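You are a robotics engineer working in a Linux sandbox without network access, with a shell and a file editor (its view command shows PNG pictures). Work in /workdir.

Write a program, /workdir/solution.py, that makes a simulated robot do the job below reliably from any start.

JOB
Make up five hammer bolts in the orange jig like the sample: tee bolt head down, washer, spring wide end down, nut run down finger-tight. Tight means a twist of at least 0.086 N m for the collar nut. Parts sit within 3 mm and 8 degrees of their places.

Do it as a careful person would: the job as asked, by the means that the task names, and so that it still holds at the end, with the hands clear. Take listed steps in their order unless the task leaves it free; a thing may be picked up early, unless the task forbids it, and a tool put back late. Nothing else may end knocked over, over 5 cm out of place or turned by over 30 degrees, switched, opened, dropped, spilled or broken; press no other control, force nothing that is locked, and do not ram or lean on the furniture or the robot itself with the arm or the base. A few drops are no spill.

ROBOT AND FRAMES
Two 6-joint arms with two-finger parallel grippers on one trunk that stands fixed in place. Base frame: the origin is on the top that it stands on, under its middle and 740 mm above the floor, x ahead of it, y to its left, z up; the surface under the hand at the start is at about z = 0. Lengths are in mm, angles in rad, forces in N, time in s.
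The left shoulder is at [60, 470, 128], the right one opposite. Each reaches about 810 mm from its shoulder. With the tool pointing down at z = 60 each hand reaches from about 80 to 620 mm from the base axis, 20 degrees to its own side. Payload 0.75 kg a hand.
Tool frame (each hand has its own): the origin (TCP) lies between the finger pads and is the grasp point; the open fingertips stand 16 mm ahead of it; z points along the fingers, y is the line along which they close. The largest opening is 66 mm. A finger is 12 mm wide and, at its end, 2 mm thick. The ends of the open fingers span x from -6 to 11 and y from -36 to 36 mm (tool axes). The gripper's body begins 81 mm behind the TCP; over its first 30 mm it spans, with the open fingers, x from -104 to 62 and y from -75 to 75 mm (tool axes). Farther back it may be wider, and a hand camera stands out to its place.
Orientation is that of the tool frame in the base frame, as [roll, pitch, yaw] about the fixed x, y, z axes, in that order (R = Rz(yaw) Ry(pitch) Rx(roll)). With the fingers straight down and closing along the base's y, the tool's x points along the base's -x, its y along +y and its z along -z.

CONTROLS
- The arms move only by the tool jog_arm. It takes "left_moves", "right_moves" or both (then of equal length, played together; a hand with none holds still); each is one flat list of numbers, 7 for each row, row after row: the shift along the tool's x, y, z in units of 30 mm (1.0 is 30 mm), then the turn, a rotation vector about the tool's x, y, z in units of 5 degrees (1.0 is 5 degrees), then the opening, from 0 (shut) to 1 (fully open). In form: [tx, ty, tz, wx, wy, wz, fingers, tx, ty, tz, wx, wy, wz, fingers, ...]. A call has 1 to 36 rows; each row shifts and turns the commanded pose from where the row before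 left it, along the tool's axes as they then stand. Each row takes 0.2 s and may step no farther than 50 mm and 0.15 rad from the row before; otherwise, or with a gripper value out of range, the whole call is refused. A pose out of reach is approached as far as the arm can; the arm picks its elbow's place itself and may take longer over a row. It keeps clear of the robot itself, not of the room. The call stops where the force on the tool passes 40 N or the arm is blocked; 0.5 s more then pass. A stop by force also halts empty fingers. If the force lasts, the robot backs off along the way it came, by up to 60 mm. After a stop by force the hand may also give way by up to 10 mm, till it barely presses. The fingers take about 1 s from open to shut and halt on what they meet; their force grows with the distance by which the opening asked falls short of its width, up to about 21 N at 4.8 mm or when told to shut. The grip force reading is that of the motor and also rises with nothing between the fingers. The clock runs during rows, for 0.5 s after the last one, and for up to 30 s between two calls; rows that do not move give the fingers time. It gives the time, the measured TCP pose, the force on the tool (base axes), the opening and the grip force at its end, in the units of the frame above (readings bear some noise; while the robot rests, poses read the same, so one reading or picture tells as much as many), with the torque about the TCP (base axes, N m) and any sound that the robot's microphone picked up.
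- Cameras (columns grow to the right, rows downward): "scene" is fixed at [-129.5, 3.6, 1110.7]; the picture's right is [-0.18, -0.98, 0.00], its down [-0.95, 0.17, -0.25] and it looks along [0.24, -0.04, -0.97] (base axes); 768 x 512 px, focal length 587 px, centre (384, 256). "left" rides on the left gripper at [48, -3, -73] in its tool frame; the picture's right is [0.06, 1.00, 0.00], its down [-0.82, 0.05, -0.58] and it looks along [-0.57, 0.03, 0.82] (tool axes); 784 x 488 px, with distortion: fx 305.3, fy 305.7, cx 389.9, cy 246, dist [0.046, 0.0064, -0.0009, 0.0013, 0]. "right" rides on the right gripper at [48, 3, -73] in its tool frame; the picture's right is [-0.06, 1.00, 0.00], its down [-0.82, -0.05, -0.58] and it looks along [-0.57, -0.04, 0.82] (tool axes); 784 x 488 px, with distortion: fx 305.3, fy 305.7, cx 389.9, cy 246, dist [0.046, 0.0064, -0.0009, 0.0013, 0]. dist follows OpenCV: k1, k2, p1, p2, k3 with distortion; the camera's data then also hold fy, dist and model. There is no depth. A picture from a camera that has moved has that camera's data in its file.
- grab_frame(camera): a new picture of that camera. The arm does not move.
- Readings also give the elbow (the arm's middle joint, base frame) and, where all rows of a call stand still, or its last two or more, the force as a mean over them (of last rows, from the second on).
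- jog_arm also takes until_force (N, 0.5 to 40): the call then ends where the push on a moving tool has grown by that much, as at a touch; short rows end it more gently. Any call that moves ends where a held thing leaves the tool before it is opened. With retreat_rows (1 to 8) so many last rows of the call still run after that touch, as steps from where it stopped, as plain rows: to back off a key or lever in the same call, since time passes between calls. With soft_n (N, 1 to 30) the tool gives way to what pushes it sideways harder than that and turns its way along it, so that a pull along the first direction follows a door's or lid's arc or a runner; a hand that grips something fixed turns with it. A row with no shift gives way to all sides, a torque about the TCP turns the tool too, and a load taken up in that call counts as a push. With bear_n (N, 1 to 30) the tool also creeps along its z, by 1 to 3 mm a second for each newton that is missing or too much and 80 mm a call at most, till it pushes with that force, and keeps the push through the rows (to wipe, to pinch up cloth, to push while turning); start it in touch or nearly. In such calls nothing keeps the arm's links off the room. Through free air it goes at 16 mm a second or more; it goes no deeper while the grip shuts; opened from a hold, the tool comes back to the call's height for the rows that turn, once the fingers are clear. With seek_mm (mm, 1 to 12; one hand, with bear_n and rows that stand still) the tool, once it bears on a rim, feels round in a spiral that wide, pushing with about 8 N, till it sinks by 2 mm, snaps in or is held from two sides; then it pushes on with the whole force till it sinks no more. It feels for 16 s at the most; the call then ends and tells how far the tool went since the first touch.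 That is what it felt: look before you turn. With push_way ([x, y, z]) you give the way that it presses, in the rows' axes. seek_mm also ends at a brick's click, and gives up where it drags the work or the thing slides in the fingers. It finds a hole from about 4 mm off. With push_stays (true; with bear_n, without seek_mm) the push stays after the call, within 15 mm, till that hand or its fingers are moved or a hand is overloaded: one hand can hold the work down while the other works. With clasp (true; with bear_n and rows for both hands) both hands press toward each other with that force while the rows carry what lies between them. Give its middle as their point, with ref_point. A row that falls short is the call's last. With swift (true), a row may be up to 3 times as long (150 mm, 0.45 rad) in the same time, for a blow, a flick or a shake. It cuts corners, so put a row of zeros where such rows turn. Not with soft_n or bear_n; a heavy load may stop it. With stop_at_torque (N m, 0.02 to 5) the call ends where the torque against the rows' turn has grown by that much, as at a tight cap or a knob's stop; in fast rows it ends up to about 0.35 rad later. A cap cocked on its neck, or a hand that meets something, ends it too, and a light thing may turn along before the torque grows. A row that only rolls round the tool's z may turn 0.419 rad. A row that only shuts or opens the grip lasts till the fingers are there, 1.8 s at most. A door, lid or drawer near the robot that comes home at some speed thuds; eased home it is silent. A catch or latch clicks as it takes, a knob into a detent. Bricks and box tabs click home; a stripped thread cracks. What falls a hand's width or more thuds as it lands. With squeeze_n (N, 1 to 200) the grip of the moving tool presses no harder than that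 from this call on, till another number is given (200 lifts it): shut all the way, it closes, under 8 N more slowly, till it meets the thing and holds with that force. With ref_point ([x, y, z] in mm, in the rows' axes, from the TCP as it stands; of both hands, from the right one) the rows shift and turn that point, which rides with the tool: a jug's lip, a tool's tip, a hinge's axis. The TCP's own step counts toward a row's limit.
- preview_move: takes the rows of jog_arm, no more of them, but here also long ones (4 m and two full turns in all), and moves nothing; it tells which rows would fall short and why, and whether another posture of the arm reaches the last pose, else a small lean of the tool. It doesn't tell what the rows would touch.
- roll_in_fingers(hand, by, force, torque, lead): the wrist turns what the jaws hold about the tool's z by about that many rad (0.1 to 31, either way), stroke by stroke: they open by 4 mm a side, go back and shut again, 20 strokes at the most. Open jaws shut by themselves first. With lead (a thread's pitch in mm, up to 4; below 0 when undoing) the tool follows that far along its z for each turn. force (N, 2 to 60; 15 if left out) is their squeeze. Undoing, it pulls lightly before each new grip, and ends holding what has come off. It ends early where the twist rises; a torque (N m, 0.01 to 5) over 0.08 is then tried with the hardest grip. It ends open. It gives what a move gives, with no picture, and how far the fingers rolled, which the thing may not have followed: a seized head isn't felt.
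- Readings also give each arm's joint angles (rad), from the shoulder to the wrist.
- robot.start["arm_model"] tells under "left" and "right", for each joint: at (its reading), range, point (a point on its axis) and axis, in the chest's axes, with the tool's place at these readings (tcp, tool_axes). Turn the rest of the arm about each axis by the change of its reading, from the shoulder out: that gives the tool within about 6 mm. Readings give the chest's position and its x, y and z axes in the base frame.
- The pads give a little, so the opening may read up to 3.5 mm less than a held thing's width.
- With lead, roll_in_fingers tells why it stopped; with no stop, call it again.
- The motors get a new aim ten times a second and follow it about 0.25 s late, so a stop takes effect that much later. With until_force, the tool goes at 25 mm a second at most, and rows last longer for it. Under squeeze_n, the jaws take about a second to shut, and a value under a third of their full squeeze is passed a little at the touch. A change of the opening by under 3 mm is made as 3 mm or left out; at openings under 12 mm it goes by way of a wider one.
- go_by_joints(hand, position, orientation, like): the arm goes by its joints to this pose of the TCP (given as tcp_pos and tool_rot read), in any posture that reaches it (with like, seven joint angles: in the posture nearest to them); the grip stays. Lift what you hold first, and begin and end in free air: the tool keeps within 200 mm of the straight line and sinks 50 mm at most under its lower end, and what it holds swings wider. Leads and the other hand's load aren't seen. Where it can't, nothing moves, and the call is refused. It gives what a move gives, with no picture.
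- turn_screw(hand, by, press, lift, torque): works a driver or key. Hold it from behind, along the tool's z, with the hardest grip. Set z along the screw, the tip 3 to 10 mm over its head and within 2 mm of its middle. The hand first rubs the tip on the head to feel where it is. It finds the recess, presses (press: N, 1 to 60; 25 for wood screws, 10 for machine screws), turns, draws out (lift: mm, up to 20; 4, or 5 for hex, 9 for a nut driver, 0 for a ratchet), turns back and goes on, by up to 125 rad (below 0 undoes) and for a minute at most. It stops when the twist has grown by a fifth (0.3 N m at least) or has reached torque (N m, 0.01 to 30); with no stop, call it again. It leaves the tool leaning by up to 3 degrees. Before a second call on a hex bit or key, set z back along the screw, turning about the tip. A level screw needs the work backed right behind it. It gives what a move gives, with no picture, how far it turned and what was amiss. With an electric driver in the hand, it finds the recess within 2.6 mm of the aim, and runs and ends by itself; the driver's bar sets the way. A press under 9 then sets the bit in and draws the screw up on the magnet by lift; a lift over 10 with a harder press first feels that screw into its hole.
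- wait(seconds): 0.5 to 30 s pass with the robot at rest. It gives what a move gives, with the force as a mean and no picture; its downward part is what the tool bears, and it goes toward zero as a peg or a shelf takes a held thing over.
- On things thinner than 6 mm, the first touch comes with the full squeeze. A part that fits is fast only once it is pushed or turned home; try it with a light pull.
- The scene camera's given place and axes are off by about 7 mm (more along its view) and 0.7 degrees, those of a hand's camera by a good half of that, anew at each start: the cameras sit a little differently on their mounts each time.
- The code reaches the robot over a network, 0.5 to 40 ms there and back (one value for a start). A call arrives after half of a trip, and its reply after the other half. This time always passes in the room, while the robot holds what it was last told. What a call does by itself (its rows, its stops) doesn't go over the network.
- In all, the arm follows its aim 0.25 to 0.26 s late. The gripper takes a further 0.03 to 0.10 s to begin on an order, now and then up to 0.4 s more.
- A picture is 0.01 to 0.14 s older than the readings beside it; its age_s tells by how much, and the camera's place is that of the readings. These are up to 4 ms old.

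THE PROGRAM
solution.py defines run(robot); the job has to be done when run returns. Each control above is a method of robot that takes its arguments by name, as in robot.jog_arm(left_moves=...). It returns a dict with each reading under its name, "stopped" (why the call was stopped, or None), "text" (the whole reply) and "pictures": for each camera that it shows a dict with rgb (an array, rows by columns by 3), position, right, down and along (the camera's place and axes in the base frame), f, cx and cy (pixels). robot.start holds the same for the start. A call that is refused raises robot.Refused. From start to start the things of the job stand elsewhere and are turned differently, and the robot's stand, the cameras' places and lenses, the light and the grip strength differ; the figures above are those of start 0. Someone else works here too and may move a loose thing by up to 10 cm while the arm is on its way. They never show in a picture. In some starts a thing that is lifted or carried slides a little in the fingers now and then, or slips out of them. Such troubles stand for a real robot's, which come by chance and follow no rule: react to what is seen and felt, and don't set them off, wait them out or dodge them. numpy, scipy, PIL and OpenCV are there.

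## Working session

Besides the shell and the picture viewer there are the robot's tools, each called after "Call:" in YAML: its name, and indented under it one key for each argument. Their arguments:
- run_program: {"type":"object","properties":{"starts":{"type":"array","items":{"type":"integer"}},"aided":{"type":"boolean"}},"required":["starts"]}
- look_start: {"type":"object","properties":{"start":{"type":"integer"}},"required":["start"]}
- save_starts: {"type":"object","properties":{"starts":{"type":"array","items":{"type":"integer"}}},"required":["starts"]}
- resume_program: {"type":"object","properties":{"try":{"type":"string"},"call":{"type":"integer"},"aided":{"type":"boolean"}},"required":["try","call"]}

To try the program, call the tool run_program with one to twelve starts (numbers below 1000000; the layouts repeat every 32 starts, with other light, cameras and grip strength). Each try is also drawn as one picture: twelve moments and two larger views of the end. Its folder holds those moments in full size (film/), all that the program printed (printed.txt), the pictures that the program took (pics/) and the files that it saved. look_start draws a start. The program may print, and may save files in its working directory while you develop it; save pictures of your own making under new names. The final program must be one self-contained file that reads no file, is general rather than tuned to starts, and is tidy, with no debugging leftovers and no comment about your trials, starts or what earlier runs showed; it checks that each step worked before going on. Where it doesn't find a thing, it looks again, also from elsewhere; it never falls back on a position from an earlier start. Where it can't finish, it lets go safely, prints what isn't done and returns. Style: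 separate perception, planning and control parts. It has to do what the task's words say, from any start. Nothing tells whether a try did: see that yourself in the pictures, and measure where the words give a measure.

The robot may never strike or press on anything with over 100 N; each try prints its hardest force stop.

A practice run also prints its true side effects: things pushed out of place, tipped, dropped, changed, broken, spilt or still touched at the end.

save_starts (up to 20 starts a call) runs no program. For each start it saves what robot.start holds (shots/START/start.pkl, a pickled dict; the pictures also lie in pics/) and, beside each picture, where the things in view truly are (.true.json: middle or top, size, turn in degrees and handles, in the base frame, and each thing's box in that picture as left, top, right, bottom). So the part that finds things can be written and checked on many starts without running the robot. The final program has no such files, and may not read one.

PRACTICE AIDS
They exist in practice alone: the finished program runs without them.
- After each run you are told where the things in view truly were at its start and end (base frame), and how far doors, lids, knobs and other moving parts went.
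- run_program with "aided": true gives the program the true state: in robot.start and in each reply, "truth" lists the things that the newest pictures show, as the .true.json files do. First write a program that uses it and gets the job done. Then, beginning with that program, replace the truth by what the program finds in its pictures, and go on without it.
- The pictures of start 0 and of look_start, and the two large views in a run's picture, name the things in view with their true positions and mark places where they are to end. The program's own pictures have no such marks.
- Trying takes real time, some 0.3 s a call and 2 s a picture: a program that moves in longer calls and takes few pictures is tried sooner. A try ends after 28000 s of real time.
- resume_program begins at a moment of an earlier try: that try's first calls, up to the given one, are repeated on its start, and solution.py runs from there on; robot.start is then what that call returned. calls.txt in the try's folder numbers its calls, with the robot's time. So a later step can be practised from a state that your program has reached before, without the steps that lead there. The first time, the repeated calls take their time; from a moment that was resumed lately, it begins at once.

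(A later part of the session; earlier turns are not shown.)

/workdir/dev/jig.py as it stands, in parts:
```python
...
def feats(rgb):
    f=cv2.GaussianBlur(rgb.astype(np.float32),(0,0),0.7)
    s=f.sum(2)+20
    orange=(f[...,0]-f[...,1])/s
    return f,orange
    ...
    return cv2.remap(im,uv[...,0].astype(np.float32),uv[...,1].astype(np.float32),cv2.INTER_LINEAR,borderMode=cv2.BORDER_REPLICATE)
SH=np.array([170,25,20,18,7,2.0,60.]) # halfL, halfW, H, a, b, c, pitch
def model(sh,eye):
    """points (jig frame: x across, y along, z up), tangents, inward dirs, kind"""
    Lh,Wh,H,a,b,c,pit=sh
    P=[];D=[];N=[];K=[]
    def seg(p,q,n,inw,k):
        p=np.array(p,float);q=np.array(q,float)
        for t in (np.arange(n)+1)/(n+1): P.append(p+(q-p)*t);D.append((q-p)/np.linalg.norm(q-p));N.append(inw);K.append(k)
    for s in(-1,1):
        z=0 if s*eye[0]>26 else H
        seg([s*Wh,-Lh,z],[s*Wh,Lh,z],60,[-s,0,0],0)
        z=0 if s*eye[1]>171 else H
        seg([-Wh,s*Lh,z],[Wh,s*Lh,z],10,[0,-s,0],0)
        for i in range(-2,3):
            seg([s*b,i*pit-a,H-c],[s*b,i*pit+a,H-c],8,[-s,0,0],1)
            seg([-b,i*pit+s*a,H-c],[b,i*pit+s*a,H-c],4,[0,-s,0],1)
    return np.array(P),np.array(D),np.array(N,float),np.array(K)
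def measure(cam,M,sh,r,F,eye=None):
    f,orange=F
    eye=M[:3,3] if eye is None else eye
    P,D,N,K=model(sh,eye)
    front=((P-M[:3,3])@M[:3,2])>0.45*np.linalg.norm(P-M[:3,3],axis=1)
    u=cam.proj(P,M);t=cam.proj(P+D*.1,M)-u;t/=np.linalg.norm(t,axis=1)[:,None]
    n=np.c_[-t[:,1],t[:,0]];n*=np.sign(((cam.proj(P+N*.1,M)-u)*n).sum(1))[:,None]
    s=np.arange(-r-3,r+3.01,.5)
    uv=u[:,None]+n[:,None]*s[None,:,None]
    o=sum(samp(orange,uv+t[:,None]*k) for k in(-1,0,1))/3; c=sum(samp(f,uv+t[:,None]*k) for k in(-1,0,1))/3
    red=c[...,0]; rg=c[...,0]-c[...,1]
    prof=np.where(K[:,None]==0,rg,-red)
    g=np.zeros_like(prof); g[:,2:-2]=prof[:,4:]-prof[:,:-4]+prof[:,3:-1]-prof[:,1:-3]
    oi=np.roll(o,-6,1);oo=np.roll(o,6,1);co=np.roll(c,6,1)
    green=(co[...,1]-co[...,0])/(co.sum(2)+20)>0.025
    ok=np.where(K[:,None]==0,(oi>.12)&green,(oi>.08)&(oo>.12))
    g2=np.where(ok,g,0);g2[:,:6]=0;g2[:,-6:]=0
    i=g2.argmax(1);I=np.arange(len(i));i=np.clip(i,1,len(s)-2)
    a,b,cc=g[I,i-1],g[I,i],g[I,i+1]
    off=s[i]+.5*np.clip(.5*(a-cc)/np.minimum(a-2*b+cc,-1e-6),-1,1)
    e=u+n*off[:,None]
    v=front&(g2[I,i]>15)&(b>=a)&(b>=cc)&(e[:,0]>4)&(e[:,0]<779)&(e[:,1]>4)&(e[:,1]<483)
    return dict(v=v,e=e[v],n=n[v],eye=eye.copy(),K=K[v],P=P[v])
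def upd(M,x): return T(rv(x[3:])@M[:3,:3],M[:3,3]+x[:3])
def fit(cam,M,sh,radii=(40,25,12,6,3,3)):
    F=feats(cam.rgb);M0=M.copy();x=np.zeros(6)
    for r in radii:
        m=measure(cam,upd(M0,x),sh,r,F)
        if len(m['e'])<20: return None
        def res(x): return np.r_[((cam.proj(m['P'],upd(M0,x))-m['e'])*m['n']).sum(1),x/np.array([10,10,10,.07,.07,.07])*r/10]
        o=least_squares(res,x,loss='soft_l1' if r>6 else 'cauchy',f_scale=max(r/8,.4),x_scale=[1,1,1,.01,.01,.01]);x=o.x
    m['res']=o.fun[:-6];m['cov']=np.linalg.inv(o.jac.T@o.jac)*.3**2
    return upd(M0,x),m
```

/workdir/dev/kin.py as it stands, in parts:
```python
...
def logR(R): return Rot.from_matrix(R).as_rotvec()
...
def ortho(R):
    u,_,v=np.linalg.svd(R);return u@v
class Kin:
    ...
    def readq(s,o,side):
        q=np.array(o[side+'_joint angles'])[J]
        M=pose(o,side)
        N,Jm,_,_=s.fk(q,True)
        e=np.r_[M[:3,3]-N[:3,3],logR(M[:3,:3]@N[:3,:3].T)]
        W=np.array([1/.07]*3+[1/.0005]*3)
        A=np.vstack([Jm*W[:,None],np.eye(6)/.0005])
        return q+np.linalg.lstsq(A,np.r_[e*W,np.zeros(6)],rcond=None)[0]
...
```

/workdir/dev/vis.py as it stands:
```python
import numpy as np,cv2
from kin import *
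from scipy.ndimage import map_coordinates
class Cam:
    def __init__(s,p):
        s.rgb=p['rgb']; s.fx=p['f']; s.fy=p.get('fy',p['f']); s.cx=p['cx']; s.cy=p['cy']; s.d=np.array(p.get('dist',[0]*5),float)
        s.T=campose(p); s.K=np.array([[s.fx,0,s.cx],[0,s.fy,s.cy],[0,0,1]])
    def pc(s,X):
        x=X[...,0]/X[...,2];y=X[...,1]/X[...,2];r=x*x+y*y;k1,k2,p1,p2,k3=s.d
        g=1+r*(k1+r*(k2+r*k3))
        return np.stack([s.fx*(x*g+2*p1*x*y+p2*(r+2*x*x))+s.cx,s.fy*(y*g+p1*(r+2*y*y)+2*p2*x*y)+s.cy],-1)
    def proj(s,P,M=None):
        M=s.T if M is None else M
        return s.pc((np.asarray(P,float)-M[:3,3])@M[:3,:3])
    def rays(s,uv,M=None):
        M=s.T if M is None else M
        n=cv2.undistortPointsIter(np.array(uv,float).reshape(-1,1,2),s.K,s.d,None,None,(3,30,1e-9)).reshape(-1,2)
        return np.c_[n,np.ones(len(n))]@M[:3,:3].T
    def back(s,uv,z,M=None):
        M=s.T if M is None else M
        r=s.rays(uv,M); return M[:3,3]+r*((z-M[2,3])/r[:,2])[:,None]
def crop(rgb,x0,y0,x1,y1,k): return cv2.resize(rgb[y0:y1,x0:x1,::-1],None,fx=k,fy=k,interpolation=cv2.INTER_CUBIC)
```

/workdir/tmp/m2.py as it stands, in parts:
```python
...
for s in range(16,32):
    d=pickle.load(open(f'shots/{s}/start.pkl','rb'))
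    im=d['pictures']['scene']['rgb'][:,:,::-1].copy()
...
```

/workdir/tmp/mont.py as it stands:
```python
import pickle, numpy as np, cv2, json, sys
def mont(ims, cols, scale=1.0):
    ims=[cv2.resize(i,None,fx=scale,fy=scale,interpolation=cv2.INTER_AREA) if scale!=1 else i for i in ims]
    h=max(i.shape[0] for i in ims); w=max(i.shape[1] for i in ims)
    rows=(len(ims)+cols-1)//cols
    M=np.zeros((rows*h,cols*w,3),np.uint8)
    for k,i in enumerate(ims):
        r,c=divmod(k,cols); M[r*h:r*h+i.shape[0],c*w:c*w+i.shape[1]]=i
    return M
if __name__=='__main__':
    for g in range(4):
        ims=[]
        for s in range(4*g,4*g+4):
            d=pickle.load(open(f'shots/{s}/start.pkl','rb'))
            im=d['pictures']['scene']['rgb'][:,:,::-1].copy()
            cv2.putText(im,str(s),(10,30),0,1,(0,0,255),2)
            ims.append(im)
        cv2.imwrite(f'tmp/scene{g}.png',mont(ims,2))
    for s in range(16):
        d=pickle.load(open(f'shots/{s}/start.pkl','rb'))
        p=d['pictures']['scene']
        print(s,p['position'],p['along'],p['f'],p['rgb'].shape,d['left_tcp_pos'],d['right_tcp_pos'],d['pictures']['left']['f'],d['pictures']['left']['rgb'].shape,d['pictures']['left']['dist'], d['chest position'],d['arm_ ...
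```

View /workdir/tmp/a.png

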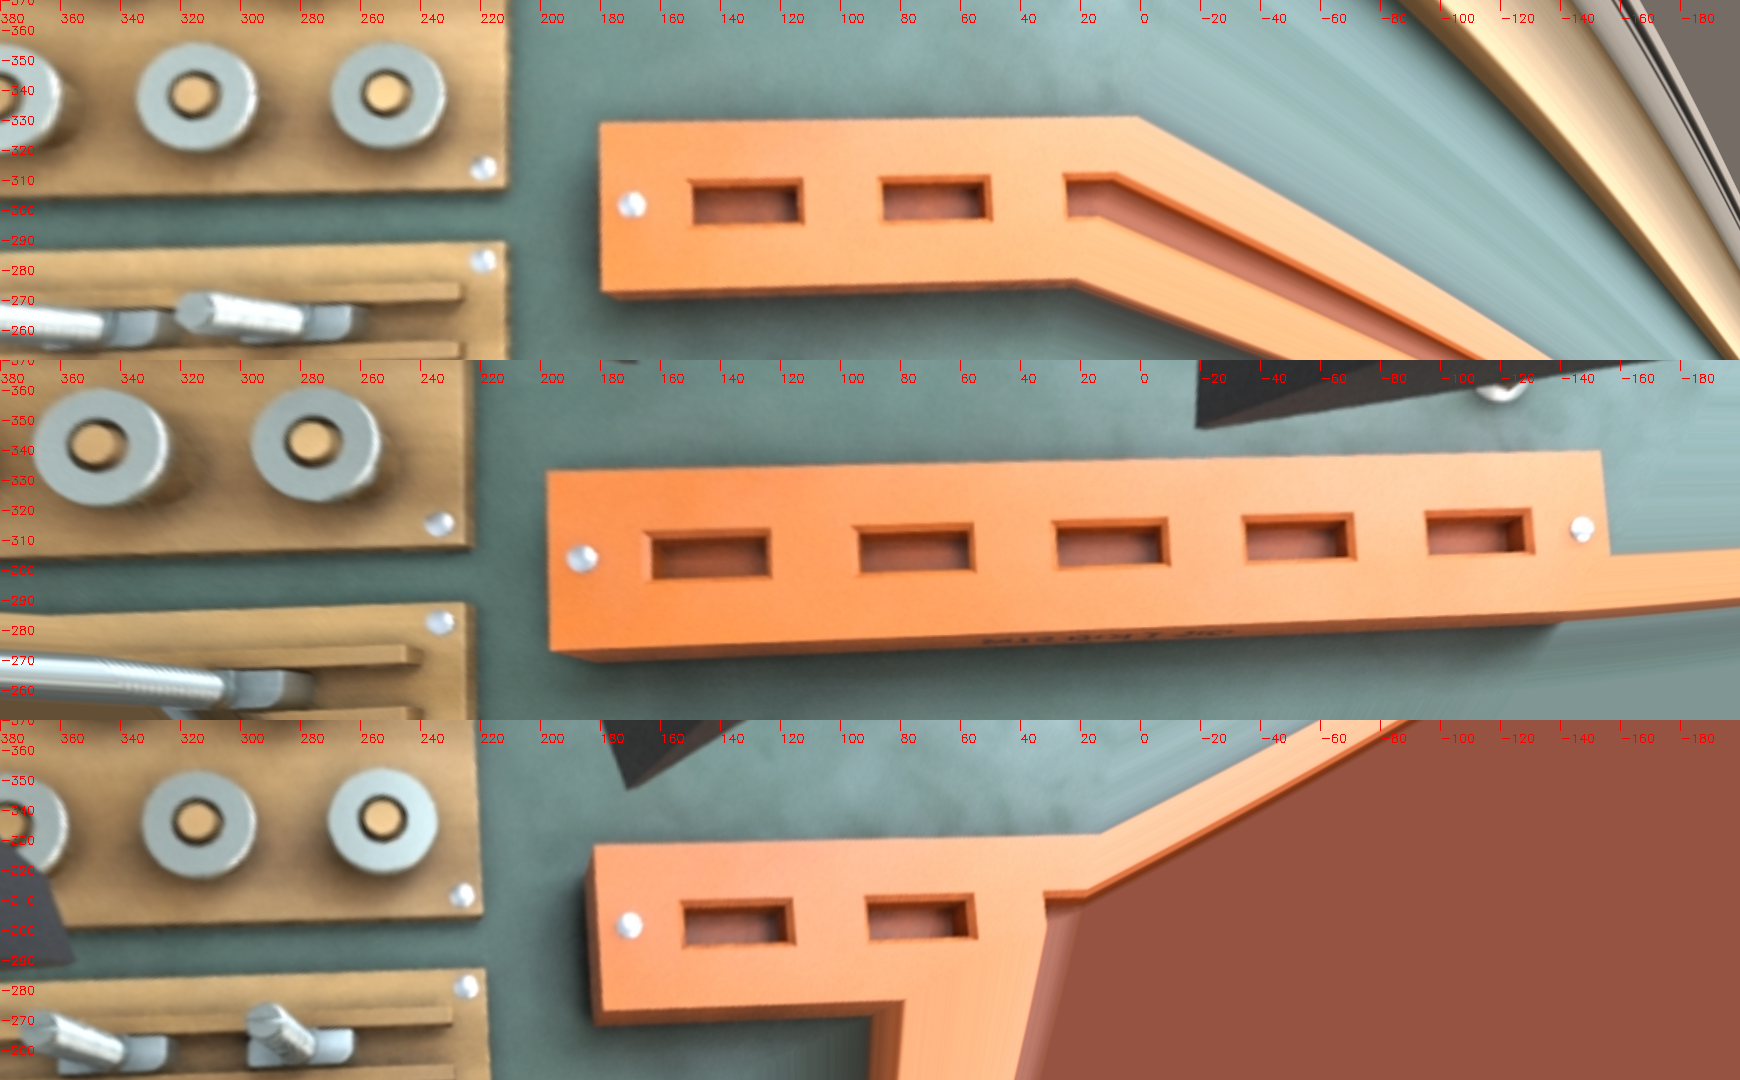

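```bash
cd /workdir; python3 - <<'EOF'
import re
s=open('dev/jig.py').read()
s=s.replace("SH=np.array([170,25,20,18,7,2.0,60.])","SH=np.array([167,27,22,17.7,6.7,2.0,60.])")
s=s.replace("s*eye[0]>26","s*eye[0]>28").replace("s*eye[1]>171","s*eye[1]>168")
s=s.replace("""    prof=np.where(K[:,None]==0,rg,-red)""","""    prof=np.where(K[:,None]==0,rg if r<5 else o*300,-red)""")
s=s.replace("""(co.sum(2)+20)>0.025""","""(co.sum(2)+20)>0.012""")
s=s.replace("(g2[I,i]>15)","(g2[I,i]>8)")
s=s[:s.index('def fit(')]+'''
def gn(res,x,scale,steps,nprior,it=6):
    x=np.array(x,float)
    for k in range(it):
        r=res(x);Jm=np.array([(res(x+d)-r)/d.sum() for d in np.diag(steps)]).T
        w=1/(1+(r/scale)**2); 
        if nprior: w[-nprior:]=1
        Hs=Jm.T@(Jm*w[:,None]); x=x-np.linalg.solve(Hs+1e-9*np.eye(len(x)),Jm.T@(w*r))
    return x,res(x),Hs
def fit(cam,M,sh,radii=(45,30,20,12,6,3,3)):
    F=feats(cam.rgb);M0=M.copy();x=np.zeros(6)
    for r in radii:
        m=measure(cam,upd(M0,x),sh,r,F)
        if len(m['e'])<20: return None
        def res(x): return np.r_[((cam.proj(m['P'],upd(M0,x))-m['e'])*m['n']).sum(1),x/np.array([10,10,10,.07,.07,.07])*r/10]
        x,f,H=gn(res,x,max(r/4,.4) if r>3 else .5,[.01]*3+[1e-4]*3,6)
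    m['res']=f[:-6];m['cov']=np.linalg.inv(H)*.3**2
    return upd(M0,x),m
'''
open('dev/jig.py','w').write(s)
EOF
cat > tmp/an3.py <<'EOF'
import sys; sys.path.insert(0,'/workdir/dev'); sys.path.insert(0,'/workdir/tmp')
from jig import *
from mont import mont
import pickle
np.set_printoptions(precision=2,suppress=True,linewidth=200)
Ji=np.linalg.inv(T(np.eye(3),[310,0,0]))
sh=SH.copy()
V=[]
for s in (0,1,2):
  st,LOG=pickle.load(open(f'runs/006_start{s}/log.pkl','rb'))
  for e in LOG:
    if e['name']!='grab_frame': continue
    e['start']=s
    c=Cam(e['out']['pictures'][e['side']]); r=fit(c,Ji@c.T,sh)
    if r is not None and len(r[1]['e'])>90 and np.median(abs(r[1]['res']))<1.0: V.append([e,c,r[0],r[1]])
print(len(V))
for it in range(4):
    A=np.zeros((6,6));b=np.zeros(6)
    for e,c,M,m in V:
        def res(x): return ((c.proj(model(np.r_[sh[:6]+x[:6],60],m['eye'])[0][m['v']],upd(M,x[6:]))-m['e'])*m['n']).sum(1)
        r=res(np.zeros(12));Jm=np.array([(res(d)-r)/d.sum() for d in np.diag([.01]*9+[1e-4]*3)]).T
        w=1/(1+(r/.7)**2);H=Jm.T@(Jm*w[:,None])+np.diag([0]*6+[1e-3]*3+[10]*3);g=Jm.T@(w*r);X=H[:6,6:]@np.linalg.inv(H[6:,6:])
        A+=H[:6,:6]-X@H[6:,:6];b+=g[:6]-X@g[6:]
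    sh[:6]-=np.linalg.solve(A,b)
    for k,v in enumerate(V): v[2],v[3]=fit(v[1],v[2],sh,(8,4,3))
    print(sh,np.median([np.median(abs(v[3]['res'])) for v in V]))
ims=[]
for e,c,M,m in V:
    D=np.linalg.inv(Ji)@M
    if e['start']==0: print(e['side'],len(m['e']),'%.2f'%np.median(abs(m['res'])),(D-c.T)[:3,3],np.degrees(logR(D[:3,:3]@c.T[:3,:3].T)),np.sqrt(np.diag(m['cov']))[3:]*57)
    im=c.rgb[...,::-1].copy()
    for p,r in zip(m['e'],m['res']): cv2.circle(im,tuple(int(x) for x in p.round()),2,(255,0,0) if abs(r)<.7 else (0,255,255),-1)
    ims.append(im)
cv2.imwrite('tmp/a.png',mont(ims[::len(ims)//4][:4],2))
pickle.dump((sh,V),open('tmp/V.pkl','wb'))
EOF
time python3 tmp/an3.py
```

```text
92
[165.78  26.72  22.31  17.39   6.25   1.89  60.  ] 0.1346450349480104
[165.02  26.57  22.57  17.04   6.14   1.82  60.  ] 0.10894536750839703
[164.57  26.49  22.72  16.77   6.12   1.86  60.  ] 0.09855443597209078
[164.42  26.47  22.77  16.65   6.11   1.91  60.  ] 0.09411018043302743
left 171 0.10 [ -2.7    3.09 -21.45] [-3.47 -4.9  -1.35] [0.04 0.26 0.02]
left 159 0.11 [ -0.67   1.73 -17.71] [-4.36 -3.93 -2.38] [0.05 0.19 0.02]
left 128 0.14 [  1.47 -13.85 -19.35] [-3.04 -4.15 -2.66] [0.12 0.26 0.04]
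left 118 0.05 [ -2.49  -0.16 -17.22] [-4.5  -2.98 -3.45] [0.07 0.14 0.03]
left 178 0.13 [ -3.66   8.67 -20.6 ] [-4.57 -2.97 -2.99] [0.04 0.12 0.02]
left 136 0.15 [  1.85 -12.91 -14.65] [-3.05 -3.89 -3.24] [0.09 0.22 0.03]
left 233 0.10 [ -1.5    0.92 -16.13] [-3.96 -4.49 -2.26] [0.03 0.11 0.01]
left 113 0.07 [ -7.68  12.69 -18.66] [-4.44 -3.3  -2.58] [0.2  0.53 0.04]
left 160 0.09 [ -8.14  14.91 -15.55] [-4.75 -2.73 -3.21] [0.07 0.17 0.04]
left 126 0.09 [ -6.34   8.56 -18.68] [-4.4  -3.49 -2.28] [0.06 0.16 0.02]
left 130 0.11 [ -3.02   1.2  -21.01] [-4.73 -3.8  -2.22] [0.08 0.18 0.04]
left 209 0.08 [ -4.52  11.01 -13.04] [-4.57 -3.14 -3.29] [0.03 0.1  0.02]
left 132 0.15 [ -2.13  -1.56 -24.23] [-2.18 -5.07 -1.19] [0.07 0.6  0.02]
left 123 0.08 [ -8.79  15.94 -13.74] [-4.55 -3.35 -2.89] [0.05 0.15 0.02]
left 138 0.08 [-11.69  15.02 -13.11] [-4.79 -2.7  -2.26] [0.09 0.36 0.02]
left 140 0.08 [ -6.23  -1.19 -22.91] [-4.69 -2.87 -2.74] [0.04 0.25 0.02]
left 142 0.08 [-10.09  10.56 -12.74] [-4.6  -2.63 -3.79] [0.11 0.19 0.06]
right 193 0.06 [ 7.71 19.43 -7.72] [-0.05  4.1  -5.25] [0.05 0.14 0.02]
right 129 0.08 [-4.2  23.63 -5.71] [ 0.18  1.58 -5.33] [0.1  0.84 0.02]
right 181 0.08 [ 9.95 12.59 -7.61] [ 0.4   4.11 -4.83] [0.05 0.12 0.02]
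right 146 0.05 [11.68 13.75 -4.82] [ 0.21  3.33 -5.71] [0.05 0.13 0.04]
right 224 0.14 [ 2.6  24.14 -6.5 ] [ 0.39  3.42 -4.68] [0.04 0.35 0.01]
right 140 0.07 [11.35 16.52 -5.51] [ 0.    3.01 -5.6 ] [0.04 0.17 0.03]
right 163 0.07 [ 6.75 16.47 -6.01] [-0.44  4.44 -5.  ] [0.06 0.29 0.02]
right 132 0.07 [ 13.89  14.17 -11.28] [-0.39  3.11 -5.15] [0.1  0.18 0.04]
right 95 0.09 [ 12.96  27.01 -11.41] [-0.04  4.03 -5.52] [0.24 0.38 0.15]
right 217 0.06 [ 7.49 21.47 -7.16] [-0.38  3.26 -5.71] [0.04 0.15 0.02]
right 141 0.11 [ 7.56 24.25 -6.48] [ 0.52  3.76 -5.68] [0.06 0.16 0.02]
right 154 0.06 [ 6.5  19.1  -7.04] [ 0.03  4.41 -5.36] [0.06 0.3  0.02]
right 129 0.12 [14.6  21.89 -8.94] [-0.52  3.65 -4.71] [0.09 0.21 0.03]
right 123 0.07 [ 1.96 22.07 -5.58] [ 0.06  2.73 -5.22] [0.03 0.12 0.01]
right 181 0.08 [13.08 16.97 -8.15] [ 0.08  3.04 -5.54] [0.05 0.14 0.03]
right 153 0.06 [ 6.88 17.53 -7.23] [-0.12  4.84 -5.36] [0.09 0.5  0.02]
right 166 0.12 [ 1.9  17.91 -4.65] [-0.47  3.3  -4.62] [0.05 0.12 0.02]
right 145 0.08 [ 7.75 21.26 -5.23] [ 0.05  2.98 -5.37] [0.04 0.23 0.01]
right 211 0.11 [12.23 16.28 -9.67] [ 0.15  2.93 -5.03] [0.04 0.13 0.02]
real	0m46.378s
user	0m44.696s
sys	0m1.707s
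```

View /workdir/tmp/a.png

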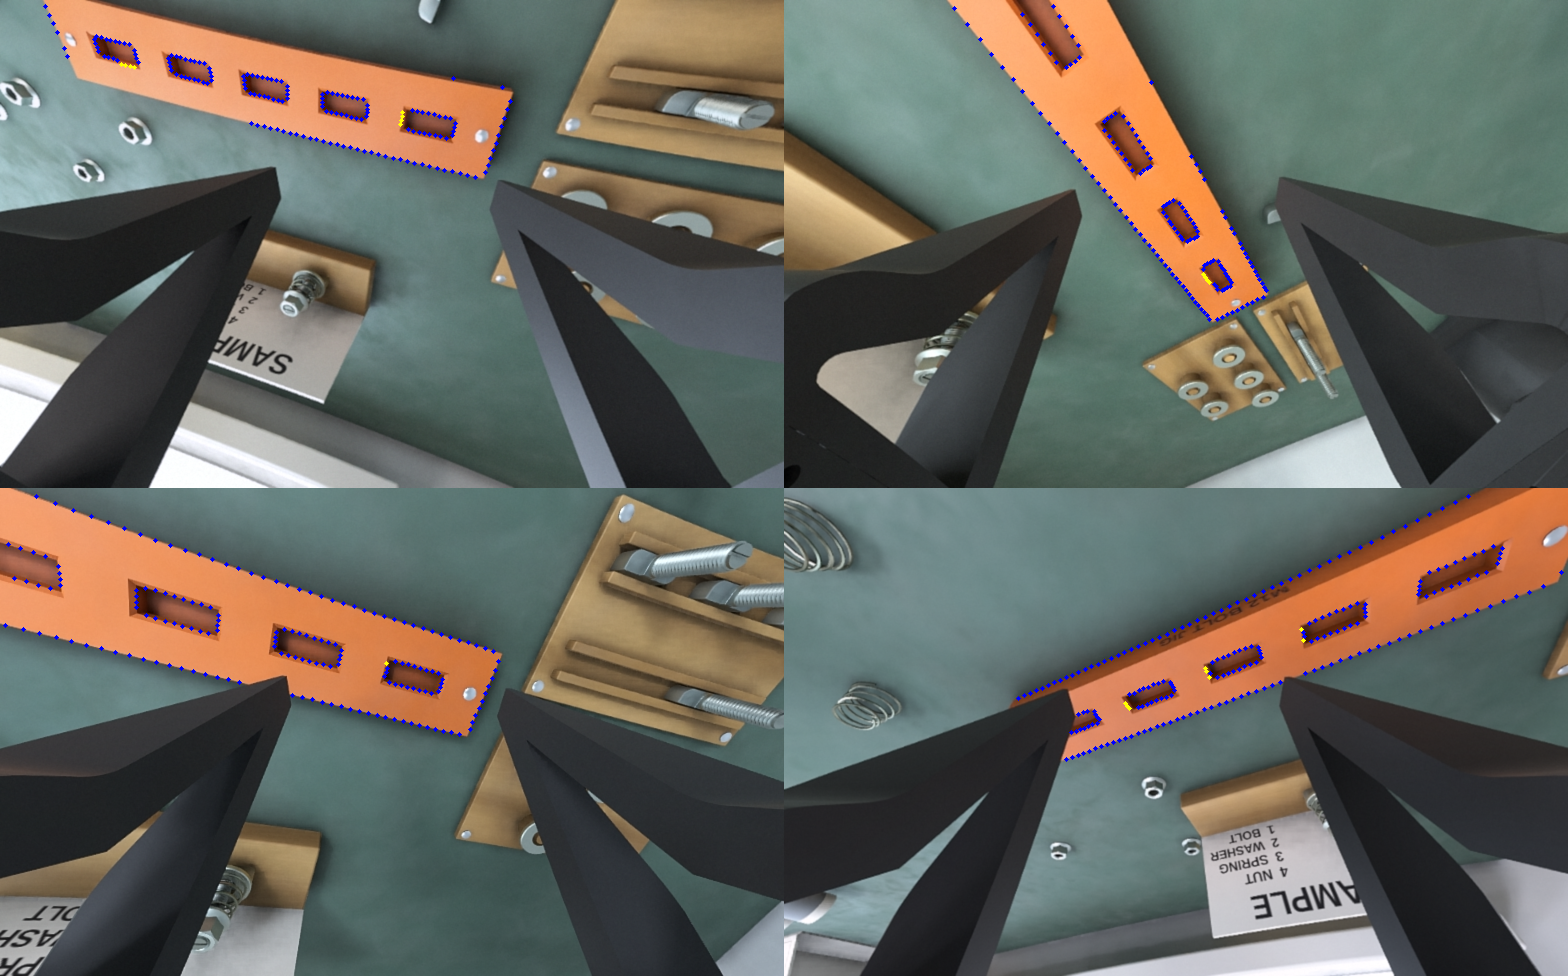

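```bash
cd /workdir; cat > tmp/an5.py <<'EOF'
import sys; sys.path.insert(0,'/workdir/dev'); sys.path.insert(0,'/workdir/tmp')
from jig import *
import pickle
np.set_printoptions(precision=2,suppress=True,linewidth=220)
sh,V=pickle.load(open('tmp/V.pkl','rb'))
D=[]
ST={s:pickle.load(open(f'shots/{s}/start.pkl','rb')) for s in range(3)}
KK={(s,a):Kin(ST[s],a) for s in range(3) for a in('left','right')}
for e,c,M,m in V:
    if np.median(abs(m['res']))>.2 or np.mean(abs(m['res'])>.7)>.15: continue
    K=KK[e['start'],e['side']];q=K.readq(e['last'],e['side'])
    mount=np.linalg.inv(K.fk(q))@c.T
    D.append(dict(s=e['start'],a=e['side'],q=q,qc=e['qc'],M=M,cov=m['cov'],mount=mount,n=len(m['e'])))
pickle.dump(D,open('tmp/D.pkl','wb'))
for a in('left','right'):
    Ms=np.array([d['mount'] for d in D if d['a']==a]); print(a,Ms.mean(0).round(4).tolist(),Ms.std(0).max(0))
print({k:sum(1 for d in D if (d['s'],d['a'])==k) for k in KK})
EOF
python3 tmp/an5.py
cat > tmp/an6.py <<'EOF'
import sys; sys.path.insert(0,'/workdir/dev'); sys.path.insert(0,'/workdir/tmp')
from jig import *
import pickle
np.set_printoptions(precision=2,suppress=True,linewidth=220)
D=pickle.load(open('tmp/D.pkl','rb'))
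ST={s:pickle.load(open(f'shots/{s}/start.pkl','rb')) for s in range(3)}
KK={(s,a):Kin(ST[s],a) for s in range(3) for a in('left','right')}
keys=list(KK)
MO={a:T(ortho(np.mean([d['mount'][:3,:3] for d in D if d['a']==a],0)),np.mean([d['mount'][:3,3] for d in D if d['a']==a],0)) for a in('left','right')}
def grav(K,q):
    M,Jm,A,P=K.fk(q,True)
    # point masses: mid upper arm, forearm, wrist, gripper
    pts=[((P[1]+P[2])/2,.8,1),((P[2]+P[3])/2,.35,2),((P[3]+P[4])/2,.45,3),(M[:3,3]-M[:3,2]*160,.15,4),(M[:3,3]-M[:3,2]*100-M[:3,0]*10,.6,5)]
    return np.array([sum(m*9.81*A[j]@np.cross(p-P[j],[0,0,-1e-3]) for p,m,l in pts if l>=j) for j in range(6)])
for d in D: d['g']=grav(KK[d['s'],d['a']],d['q']); d['W']=np.linalg.cholesky(np.linalg.inv(d['cov']+np.diag([.2]*3+[.001]*3)**2)).T
def run(flex,base,show=False):
    def res(x,raw=False):
        out=[]
        for d in D:
            i=keys.index((d['s'],d['a']));y=x[10+i*24:34+i*24]
            q=d['q']+y[:6]+d['g']*(x[4:10]+y[18:24])
            C=KK[d['s'],d['a']].fk(q)@MO[d['a']]@T(rv(y[9:12]),y[6:9])
            B=np.array([60,470 if d['a']=='left' else -470,0])
            C=T(rv(y[15:18]),y[12:15]+B-rv(y[15:18])@B)@C
            M=d['M'].copy();M[:3,3]*=x[3]/60;M=T(Rz(x[2]),[x[0],x[1],0])@M
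            r=np.r_[(C-M)[:3,3],logR(C[:3,:3]@M[:3,:3].T)]
            out.append(r if raw else d['W']@r)
        if raw: return np.array(out)
        return np.r_[np.concatenate(out),x[2]*100,x[4:10]/(.05 if flex else 1e-6),x[10:]/np.tile([.1]*6+[3]*3+[.006]*3+([3]*3+[.01]*3 if base else [1e-3]*3+[1e-6]*3)+[.01 if flex==2 else 1e-6]*6,6)]
    x=np.r_[310,0,0,64,np.zeros(6+144)]
    o=least_squares(res,x,loss='soft_l1',x_scale='jac',max_nfev=8);x=o.x
    print('flex',flex,'base',base,'cost',o.cost,x[:4],x[4:10]*1e3)
    r=res(x,True);print(' rms',np.sqrt((r**2).mean(0))*[1,1,1,57,57,57])
    for i,k in enumerate(keys):
        y=x[10+i*24:34+i*24];print(' ',k,np.degrees(y[:6]),y[6:9],np.degrees(y[9:12]),*((y[12:15],np.degrees(y[15:18])) if base else ()),y[18:]*1e3 if flex==2 else '')
    return r
run(0,0);run(1,0)
EOF
time python3 tmp/an6.py
```

```text
left [[0.0597, -0.8166, -0.5742, 47.5251], [0.9982, 0.0488, 0.0344, -3.0333], [-0.0001, -0.5752, 0.818, -73.6233], [0.0, 0.0, 0.0, 1.0]] [0.   0.   0.   0.36]
right [[-0.0598, -0.8164, -0.5744, 47.7628], [0.9982, -0.0489, -0.0343, 2.7064], [-0.0001, -0.5754, 0.8179, -73.4119], [0.0, 0.0, 0.0, 1.0]] [0.   0.   0.   0.23]
{(0, 'left'): 16, (0, 'right'): 19, (1, 'left'): 19, (1, 'right'): 19, (2, 'left'): 6, (2, 'right'): 11}
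flex 0 base 0 cost 7544.285775081794 [310.05  -9.43   0.01  64.04] [ 0.  0. -0.  0. -0.  0.]
 rms [8.75 9.31 3.89 1.76 2.1  1.  ]
  (0, 'left') [ 0.02 -0.06 -0.13  0.01 -0.23 -1.37] [-0.08  0.15  0.17] [-0.12 -0.21  0.14] 
  (0, 'right') [ 0.13 -0.04 -0.06  0.29 -0.05  2.75] [ 2.96  0.2  -0.47] [0.14 0.01 0.97] 
  (1, 'left') [-0.19 -0.01  0.03  5.52  0.42  0.06] [ 7.7  -0.32 -0.06] [ 0.01 -0.   -0.15] 
  (1, 'right') [ 0.04  0.13  0.06  0.2  -0.14  1.54] [ 1.83 -1.68  0.64] [0.17 0.03 0.92] 
  (2, 'left') [-0.11  0.21  0.11 -0.04  0.03  0.72] [ 1.64 -0.32  1.07] [-0.    0.2  -0.16] 
  (2, 'right') [-0.07  0.38  0.06  0.06 -0.24  3.19] [ 3.37 -1.05  1.87] [ 0.03 -0.02  0.74] 
flex 1 base 0 cost 7388.058148986292 [310.05  -9.22   0.01  64.03] [ 0.    0.02 -0.06  6.01 -9.17  9.24]
 rms [8.66 9.47 4.   1.75 2.12 0.73]
  (0, 'left') [ 0.02 -0.08 -0.16  0.01 -0.23 -1.52] [-0.07  0.15  0.19] [-0.12 -0.23  0.15] 
  (0, 'right') [ 0.12 -0.04 -0.06  0.22 -0.06  3.33] [ 2.13  0.18 -0.41] [0.11 0.01 1.09] 
  (1, 'left') [-0.18 -0.01  0.03  5.51  0.43  0.06] [ 7.64 -0.32 -0.06] [ 0.01  0.   -0.15] 
  (1, 'right') [ 0.03  0.09  0.05  0.17 -0.13  1.47] [ 1.71 -1.39  0.44] [0.15 0.03 0.89] 
  (2, 'left') [-0.11  0.19  0.12 -0.04  0.03  0.67] [ 1.67 -0.43  1.13] [ 0.    0.19 -0.14] 
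  (2, 'right') [-0.07  0.36  0.05  0.06 -0.24  3.41] [ 3.32 -1.01  1.8 ] [ 0.02 -0.02  0.73] 
real	0m29.476s
user	0m30.120s
sys	0m0.115s
```

```bash
cd /workdir; python3 - <<'EOF'
s=open('tmp/an6.py').read()
s=s.replace("""    o=least_squares(res,x,loss='soft_l1',x_scale='jac',max_nfev=8);x=o.x
    print('flex',flex,'base',base,'cost',o.cost,x[:4],x[4:10]*1e3)""","""    for sc in(1e3,20,5,3): x,f,H=gn(res,x,sc,np.full(len(x),1e-6),151,1)
    print('flex',flex,'base',base,'cost',np.log1p(f**2/9).sum()*9,len(D)*6,x[:4],x[4:10]*1e3)""")
s=s.replace("print(' rms',np.sqrt((r**2).mean(0))*[1,1,1,57,57,57])","print(' mad',1.48*np.median(abs(r),0)*[1,1,1,57,57,57])")
s=s.replace("run(0,0);run(1,0)","run(0,0);r=run(1,0);run(1,1)")
open('tmp/an6.py','w').write(s)
EOF
time python3 tmp/an6.py
```

```text
flex 0 base 0 cost 1781.9869695661494 540 [311.69 -21.95  -0.02  63.93] [ 0.  0. -0.  0. -0. -0.]
 mad [1.57 0.57 0.58 0.13 0.43 0.06]
  (0, 'left') [ 2.12 -0.65  0.83 -0.69 -5.2  -0.35] [1.63 1.88 5.82] [-0.21 -0.34 -0.26] 
  (0, 'right') [-1.97 -0.12  0.25  2.66  1.71  3.03] [-1.27  2.58 -3.77] [0.09 0.33 0.26] 
  (1, 'left') [-1.89 -0.41  0.14  5.23 -0.46 -1.65] [-0.51 -3.56  3.88] [ 0.1  -0.14 -0.08] 
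  (1, 'right') [-0.82  0.13 -0.07  1.45  0.29  1.63] [-0.43 -3.33  1.92] [-0.11  0.08  0.07] 
  (2, 'left') [ 0.62  0.2  -0.37 -0.97 -0.59  1.6 ] [-2.22 -4.34  6.32] [0.23 0.23 0.19] 
  (2, 'right') [-0.37 -0.16  0.58  0.94 -1.05  3.7 ] [5.49 0.18 5.73] [ 0.16 -0.62 -0.5 ] 
flex 1 base 0 cost 1737.3442731857122 540 [310.53 -22.02  -0.02  63.99] [ 0.    0.62 -2.83 10.26  4.54 -9.32]
 mad [1.56 0.5  0.56 0.12 0.44 0.06]
  (0, 'left') [ 2.26 -1.07  1.58 -0.73 -5.18 -0.2 ] [1.48 1.74 6.07] [-0.23 -0.35 -0.27] 
  (0, 'right') [-1.87 -0.54  0.95  2.65  1.77  3.13] [-1.2   2.12 -3.3 ] [0.06 0.33 0.26] 
  (1, 'left') [-1.75 -0.87  0.91  5.16 -0.46 -1.49] [-0.66 -3.83  4.37] [ 0.11 -0.14 -0.08] 
  (1, 'right') [-0.72 -0.31  0.68  1.45  0.31  1.73] [-0.3  -3.64  2.36] [-0.11  0.06  0.05] 
  (2, 'left') [ 0.75 -0.27  0.42 -1.   -0.59  1.74] [-2.48 -4.69  6.93] [0.21 0.25 0.2 ] 
  (2, 'right') [-0.28 -0.57  1.28  0.94 -1.    3.78] [ 5.56 -0.18  6.07] [ 0.15 -0.63 -0.5 ] 
flex 1 base 1 cost 770.8922391265696 540 [314.05 -20.21  -0.    64.06] [  0.    -0.22   1.23  -3.47  -3.91 -29.93]
 mad [1.16 0.26 0.38 0.05 0.33 0.04]
  (0, 'left') [ 0.21  0.12 -0.71 -1.08 -5.56 -2.22] [1.47 2.44 4.29] [ 0.   -0.07 -0.06] [-17.31  -0.77   0.76] [ 0.19  0.37 -0.  ] 
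  (0, 'right') [-0.98 -0.51  0.09  2.84  1.71  3.96] [-1.3   1.63 -3.72] [0.11 0.35 0.28] [10.63 -3.02  0.76] [-0.37  0.14 -0.01] 
  (1, 'left') [-1.5  -0.11 -0.29  4.98 -0.64 -1.25] [-1.07 -3.69  3.32] [ 0.01 -0.11 -0.06] [2.13 4.42 3.54] [-0.06  0.79  0.01] 
  (1, 'right') [-0.59  0.36 -0.51  1.38  0.08  1.84] [ 0.01 -3.24  1.69] [-0.06 -0.06 -0.03] [ 2.38 -0.86  2.3 ] [-0.04  0.4  -0.01] 
  (2, 'left') [ 0.37 -0.23 -0.36 -0.82 -0.64  1.38] [-1.46 -3.94  5.8 ] [0.27 0.14 0.11] [ 1.49  0.83 -0.18] [ 0.46 -0.13 -0.  ] 
  (2, 'right') [-0.39 -0.06 -0.07  0.92 -1.07  3.66] [5.8  0.1  5.84] [ 0.17 -0.67 -0.54] [ 0.68 -0.6   1.49] [-0.27  0.22 -0.  ] 
real	0m49.344s
user	0m50.328s
sys	0m0.151s
```

```bash
cd /workdir; sed -i 's/SH=np.array(\[167,27,22,17.7,6.7,2.0,60.\])/SH=np.array([175,28,24,17.7,6.5,2.0,64.])/; s/s\*eye\[0\]>28/s*eye[0]>29/; s/s\*eye\[1\]>168/s*eye[1]>176/' dev/jig.py
python3 - <<'EOF'
s=open('/workdir/tmp/an3.py').read()
s=s.replace("[310,0,0]","[310,-20,0]").replace("sh[:6]+x[:6],60]","sh[:6]+x[:6],64]").replace("    if e['start']==0: print","    if 0: print").replace("range(4)","range(3)")
s=s.replace("r=fit(c,Ji@c.T,sh)","r=fit(c,Ji@CAL(st,e,c),sh)")
s=s.replace("V=[]\n","""V=[]
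OFF={(0,'left'):([2.12,-0.65,0.83,-0.69,-5.2,-0.35],[1.63,1.88,5.82]),(0,'right'):([-1.97,-0.12,0.25,2.66,1.71,3.03],[-1.27,2.58,-3.77]),(1,'left'):([-1.89,-0.41,0.14,5.23,-0.46,-1.65],[-0.51,-3.56,3.88]),(1,'right'):([-0.82,0.13,-0.07,1.45,0.29,1.63],[-0.43,-3.33,1.92]),(2,'left'):([0.62,0.2,-0.37,-0.97,-0.59,1.6],[-2.22,-4.34,6.32]),(2,'right'):([-0.37,-0.16,0.58,0.94,-1.05,3.7],[5.49,0.18,5.73])}
def CAL(st,e,c):
    K=Kin(st,e['side']);q=K.readq(e['last'],e['side']);o=OFF[e['start'],e['side']]
    return K.fk(q+np.radians(o[0]))@np.linalg.inv(K.fk(q))@c.T@T(np.eye(3),o[1])
""").replace("fit(c,Ji@CAL(st,e,c),sh)","fit(c,Ji@CAL(st,e,c),sh,(16,10,6,3,3))")
s=s.replace("e['start']=s","e['start']=s;e['dir']=np.sign(e['qc']-prev[e['side']]) if e['side'] in prev else np.zeros(6);prev[e['side']]=e['qc']").replace("  for e in LOG:","  prev={}\n  for e in LOG:")
open('/workdir/tmp/an3.py','w').write(s)
EOF
python3 tmp/an3.py; sed -i "s/q=q,qc/dir=e['dir'],q=q,qc/" tmp/an5.py; python3 tmp/an5.py | tail -1
cat > tmp/an7.py <<'EOF'
exec(open('tmp/an6.py').read().split('def run')[0])
JIG=T(np.eye(3),[310,-20,0])
def base(d,y):
    K=KK[d['s'],d['a']]
    return K.fk(d['q']+y[:6])@MO[d['a']]@T(rv(y[9:12]),y[6:9])
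def err(C,d):
    M=JIG@d['M'];return np.r_[(C-M)[:3,3],logR(C[:3,:3]@M[:3,:3].T)]
for k in keys:
    Dk=[d for d in D if (d['s'],d['a'])==k]
    y,f,H=gn(lambda y:np.r_[np.concatenate([d['W']@err(base(d,y),d) for d in Dk]),y/np.array([.1]*6+[3]*3+[.006]*3)],np.zeros(12),10,np.full(12,1e-6),12,4)
    for d in Dk:
        K=KK[k];C=base(d,y);d['r']=err(C,d);M,Jm,A,P=K.fk(d['q']+y[:6],True);p=C[:3,3]
        Jq=np.vstack([np.cross(A,p-P).T,A.T]);d['Jq']=Jq
        rot=lambda a,o:np.r_[np.cross(a,p-o),a]
        tr=lambda a:np.r_[a/np.linalg.norm(a),0,0,0]
        I=np.eye(3);q=d['q'];qm=np.mean([e['q'] for e in Dk],0)
        d['X']=dict(off=(Jq,.1),mount=(np.array([tr(a) for a in C[:3,:3].T]).T,4),mrot=(np.array([rot(a,p) for a in C[:3,:3].T]).T,.006),
          bt=(np.array([tr(a) for a in I]).T,5),br=(np.array([rot(a,P[0]) for a in I[:2]]).T,.01),
          link=(np.array([tr(P[2]-P[1]),tr(P[4]-P[2])]).T,3),
          gain=(Jq*(q-qm),.03),grav=(Jq*d['g'],.02),dirn=(Jq*d['dir'],.01),torque=(Jq*(d['qc']-q),.5),gsign=(Jq*np.tanh(d['g']/.03),.02),
          sin=(np.c_[Jq*np.sin(q),Jq*np.cos(q)],.03),sin2=(np.c_[Jq*np.sin(2*q),Jq*np.cos(2*q)],.02),
          skew=(np.array([rot(np.cross(A[j],A[j+1 if j!=1 else 0]),P[j+1]) for j in range(5)]).T,.01),side=(np.array([tr(A[1]),tr(A[4]),tr(np.cross(A[4],A[5]))]).T,2))
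def solve(names,shared=(),show=False):
    cols=[];pri=[]
    def block(n,sel): 
        w=D[0]['X'][n][0].shape[1]
        cols.append(np.vstack([d['X'][n][0] if sel(d) else np.zeros((6,w)) for d in D]));pri.extend([D[0]['X'][n][1]]*w)
    for n in shared: block(n,lambda d:True)
    for n in names:
        for k in keys: block(n,lambda d:(d['s'],d['a'])==k)
    cols.append(np.vstack([-np.eye(6)[:,:3] for d in D]));pri.extend([10,10,1])
    X=np.hstack(cols);r=np.concatenate([d['r'] for d in D]);from scipy.linalg import block_diag
    W=block_diag(*[d['W'] for d in D]);A=W@X;b=W@r;w=np.ones(len(b));Pm=np.diag(1/np.array(pri)**2)
    for i in range(8):
        H=A.T@(A*w[:,None])+Pm;x=-np.linalg.solve(H,A.T@(w*b));f=b+A@x;w=1/(1+f**2/9)
    cost=np.log1p(f**2/9).sum()*9+x@Pm@x;ev=cost+np.linalg.slogdet(H)[1]-np.linalg.slogdet(Pm)[1]
    R=(r+X@x).reshape(-1,6)
    print(names[3:],shared,'cost %.0f evid %.0f n %d'%(cost,ev,len(b)),1.48*np.median(abs(R),0)*[1,1,1,57,57,57],x[-3:])
    if show:
        i=0
        for n in shared: w=D[0]['X'][n][0].shape[1];print('   ',n,x[i:i+w]*(1 if D[0]['X'][n][1]>.4 else 1e3));i+=w
        for n in names:
            w=D[0]['X'][n][0].shape[1]
            if n not in B: print('   ',n);print(x[i:i+6*w].reshape(6,w)*(1 if D[0]['X'][n][1]>.4 else 1e3))
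            i+=6*w
    return R
B=['off','mount','mrot']
if __name__=='__main__':
  solve(B)
  for n in D[0]['X']:
    if n not in B: solve(B+[n]);solve(B,[n])
EOF
python3 tmp/an7.py
```

```text
107
[175.23  28.18  24.23  17.71   6.51   2.08  64.  ] 0.08935708235554224
[175.27  28.19  24.49  17.71   6.51   2.12  64.  ] 0.08897394317209807
[175.28  28.19  24.51  17.7    6.51   2.13  64.  ] 0.09090371425930897
{(0, 'left'): 16, (0, 'right'): 20, (1, 'left'): 19, (1, 'right'): 24, (2, 'left'): 8, (2, 'right'): 18}
[] () cost 1612 evid 2219 n 630 [1.85 0.38 0.62 0.11 0.51 0.05] [ 2.05 -1.23  0.54]
['bt'] () cost 684 evid 1372 n 630 [1.19 0.24 0.43 0.07 0.36 0.05] [ 2.83 -0.12 -0.13]
[] ['bt'] cost 1612 evid 2222 n 630 [1.86 0.39 0.63 0.11 0.51 0.05] [ 1.64 -0.99  0.02]
['br'] () cost 1394 evid 2040 n 630 [1.73 0.46 0.55 0.08 0.41 0.05] [ 2.55 -1.19 -0.12]
[] ['br'] cost 1567 evid 2184 n 630 [1.74 0.44 0.68 0.1  0.47 0.06] [ 2.52 -1.14 -0.15]
['link'] () cost 1355 evid 2019 n 630 [1.73 0.42 0.6  0.1  0.49 0.05] [ 0.56 -0.77  0.25]
[] ['link'] cost 1510 evid 2130 n 630 [1.87 0.44 0.6  0.1  0.5  0.05] [ 0.45 -1.72  0.48]
['gain'] () cost 1337 evid 2181 n 630 [1.65 0.39 0.63 0.1  0.5  0.05] [ 0.71 -0.39  0.25]
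[] ['gain'] cost 1545 evid 2202 n 630 [1.91 0.42 0.57 0.12 0.49 0.05] [ 0.62 -1.68  0.59]
['grav'] () cost 1359 evid 2095 n 630 [1.56 0.37 0.54 0.1  0.47 0.05] [ 0.82 -0.47  0.44]
[] ['grav'] cost 1564 evid 2199 n 630 [1.88 0.44 0.58 0.1  0.49 0.05] [ 0.94 -1.46  0.69]
['dirn'] () cost 1520 evid 2397 n 630 [1.63 0.43 0.58 0.11 0.46 0.06] [ 1.85 -1.15  0.17]
[] ['dirn'] cost 1599 evid 2262 n 630 [1.93 0.39 0.64 0.1  0.48 0.05] [ 1.86 -1.3   0.27]
['torque'] () cost 1469 evid 2266 n 630 [1.64 0.42 0.49 0.08 0.45 0.06] [ 1.82 -1.18  0.78]
[] ['torque'] cost 1595 evid 2246 n 630 [1.7  0.39 0.62 0.11 0.49 0.05] [ 1.91 -1.24  0.69]
['gsign'] () cost 1562 evid 2297 n 630 [1.77 0.46 0.68 0.1  0.5  0.05] [ 1.85 -1.15  0.63]
[] ['gsign'] cost 1605 evid 2239 n 630 [1.81 0.42 0.65 0.11 0.51 0.05] [ 1.86 -1.25  0.52]
['sin'] () cost 1289 evid 2243 n 630 [1.63 0.34 0.58 0.1  0.49 0.05] [ 0.74 -0.23  0.05]
[] ['sin'] cost 1530 evid 2216 n 630 [1.96 0.4  0.58 0.11 0.49 0.05] [ 0.61 -1.67  0.51]
['sin2'] () cost 1275 evid 2295 n 630 [1.59 0.34 0.6  0.1  0.49 0.05] [ 0.8  -0.14 -0.11]
[] ['sin2'] cost 1532 evid 2230 n 630 [2.   0.43 0.57 0.11 0.49 0.05] [ 0.64 -1.69  0.51]
['skew'] () cost 1319 evid 2035 n 630 [1.16 0.48 0.61 0.1  0.37 0.05] [ 2.49 -1.45  0.46]
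[] ['skew'] cost 1560 evid 2193 n 630 [1.7  0.53 0.62 0.11 0.48 0.05] [ 2.32 -1.31  0.43]
['side'] () cost 1337 evid 1994 n 630 [1.08 0.39 0.56 0.07 0.38 0.05] [ 1.51 -1.11  0.43]
[] ['side'] cost 1593 evid 2213 n 630 [1.77 0.5  0.61 0.11 0.48 0.05] [ 2.31 -1.4   0.67]
```

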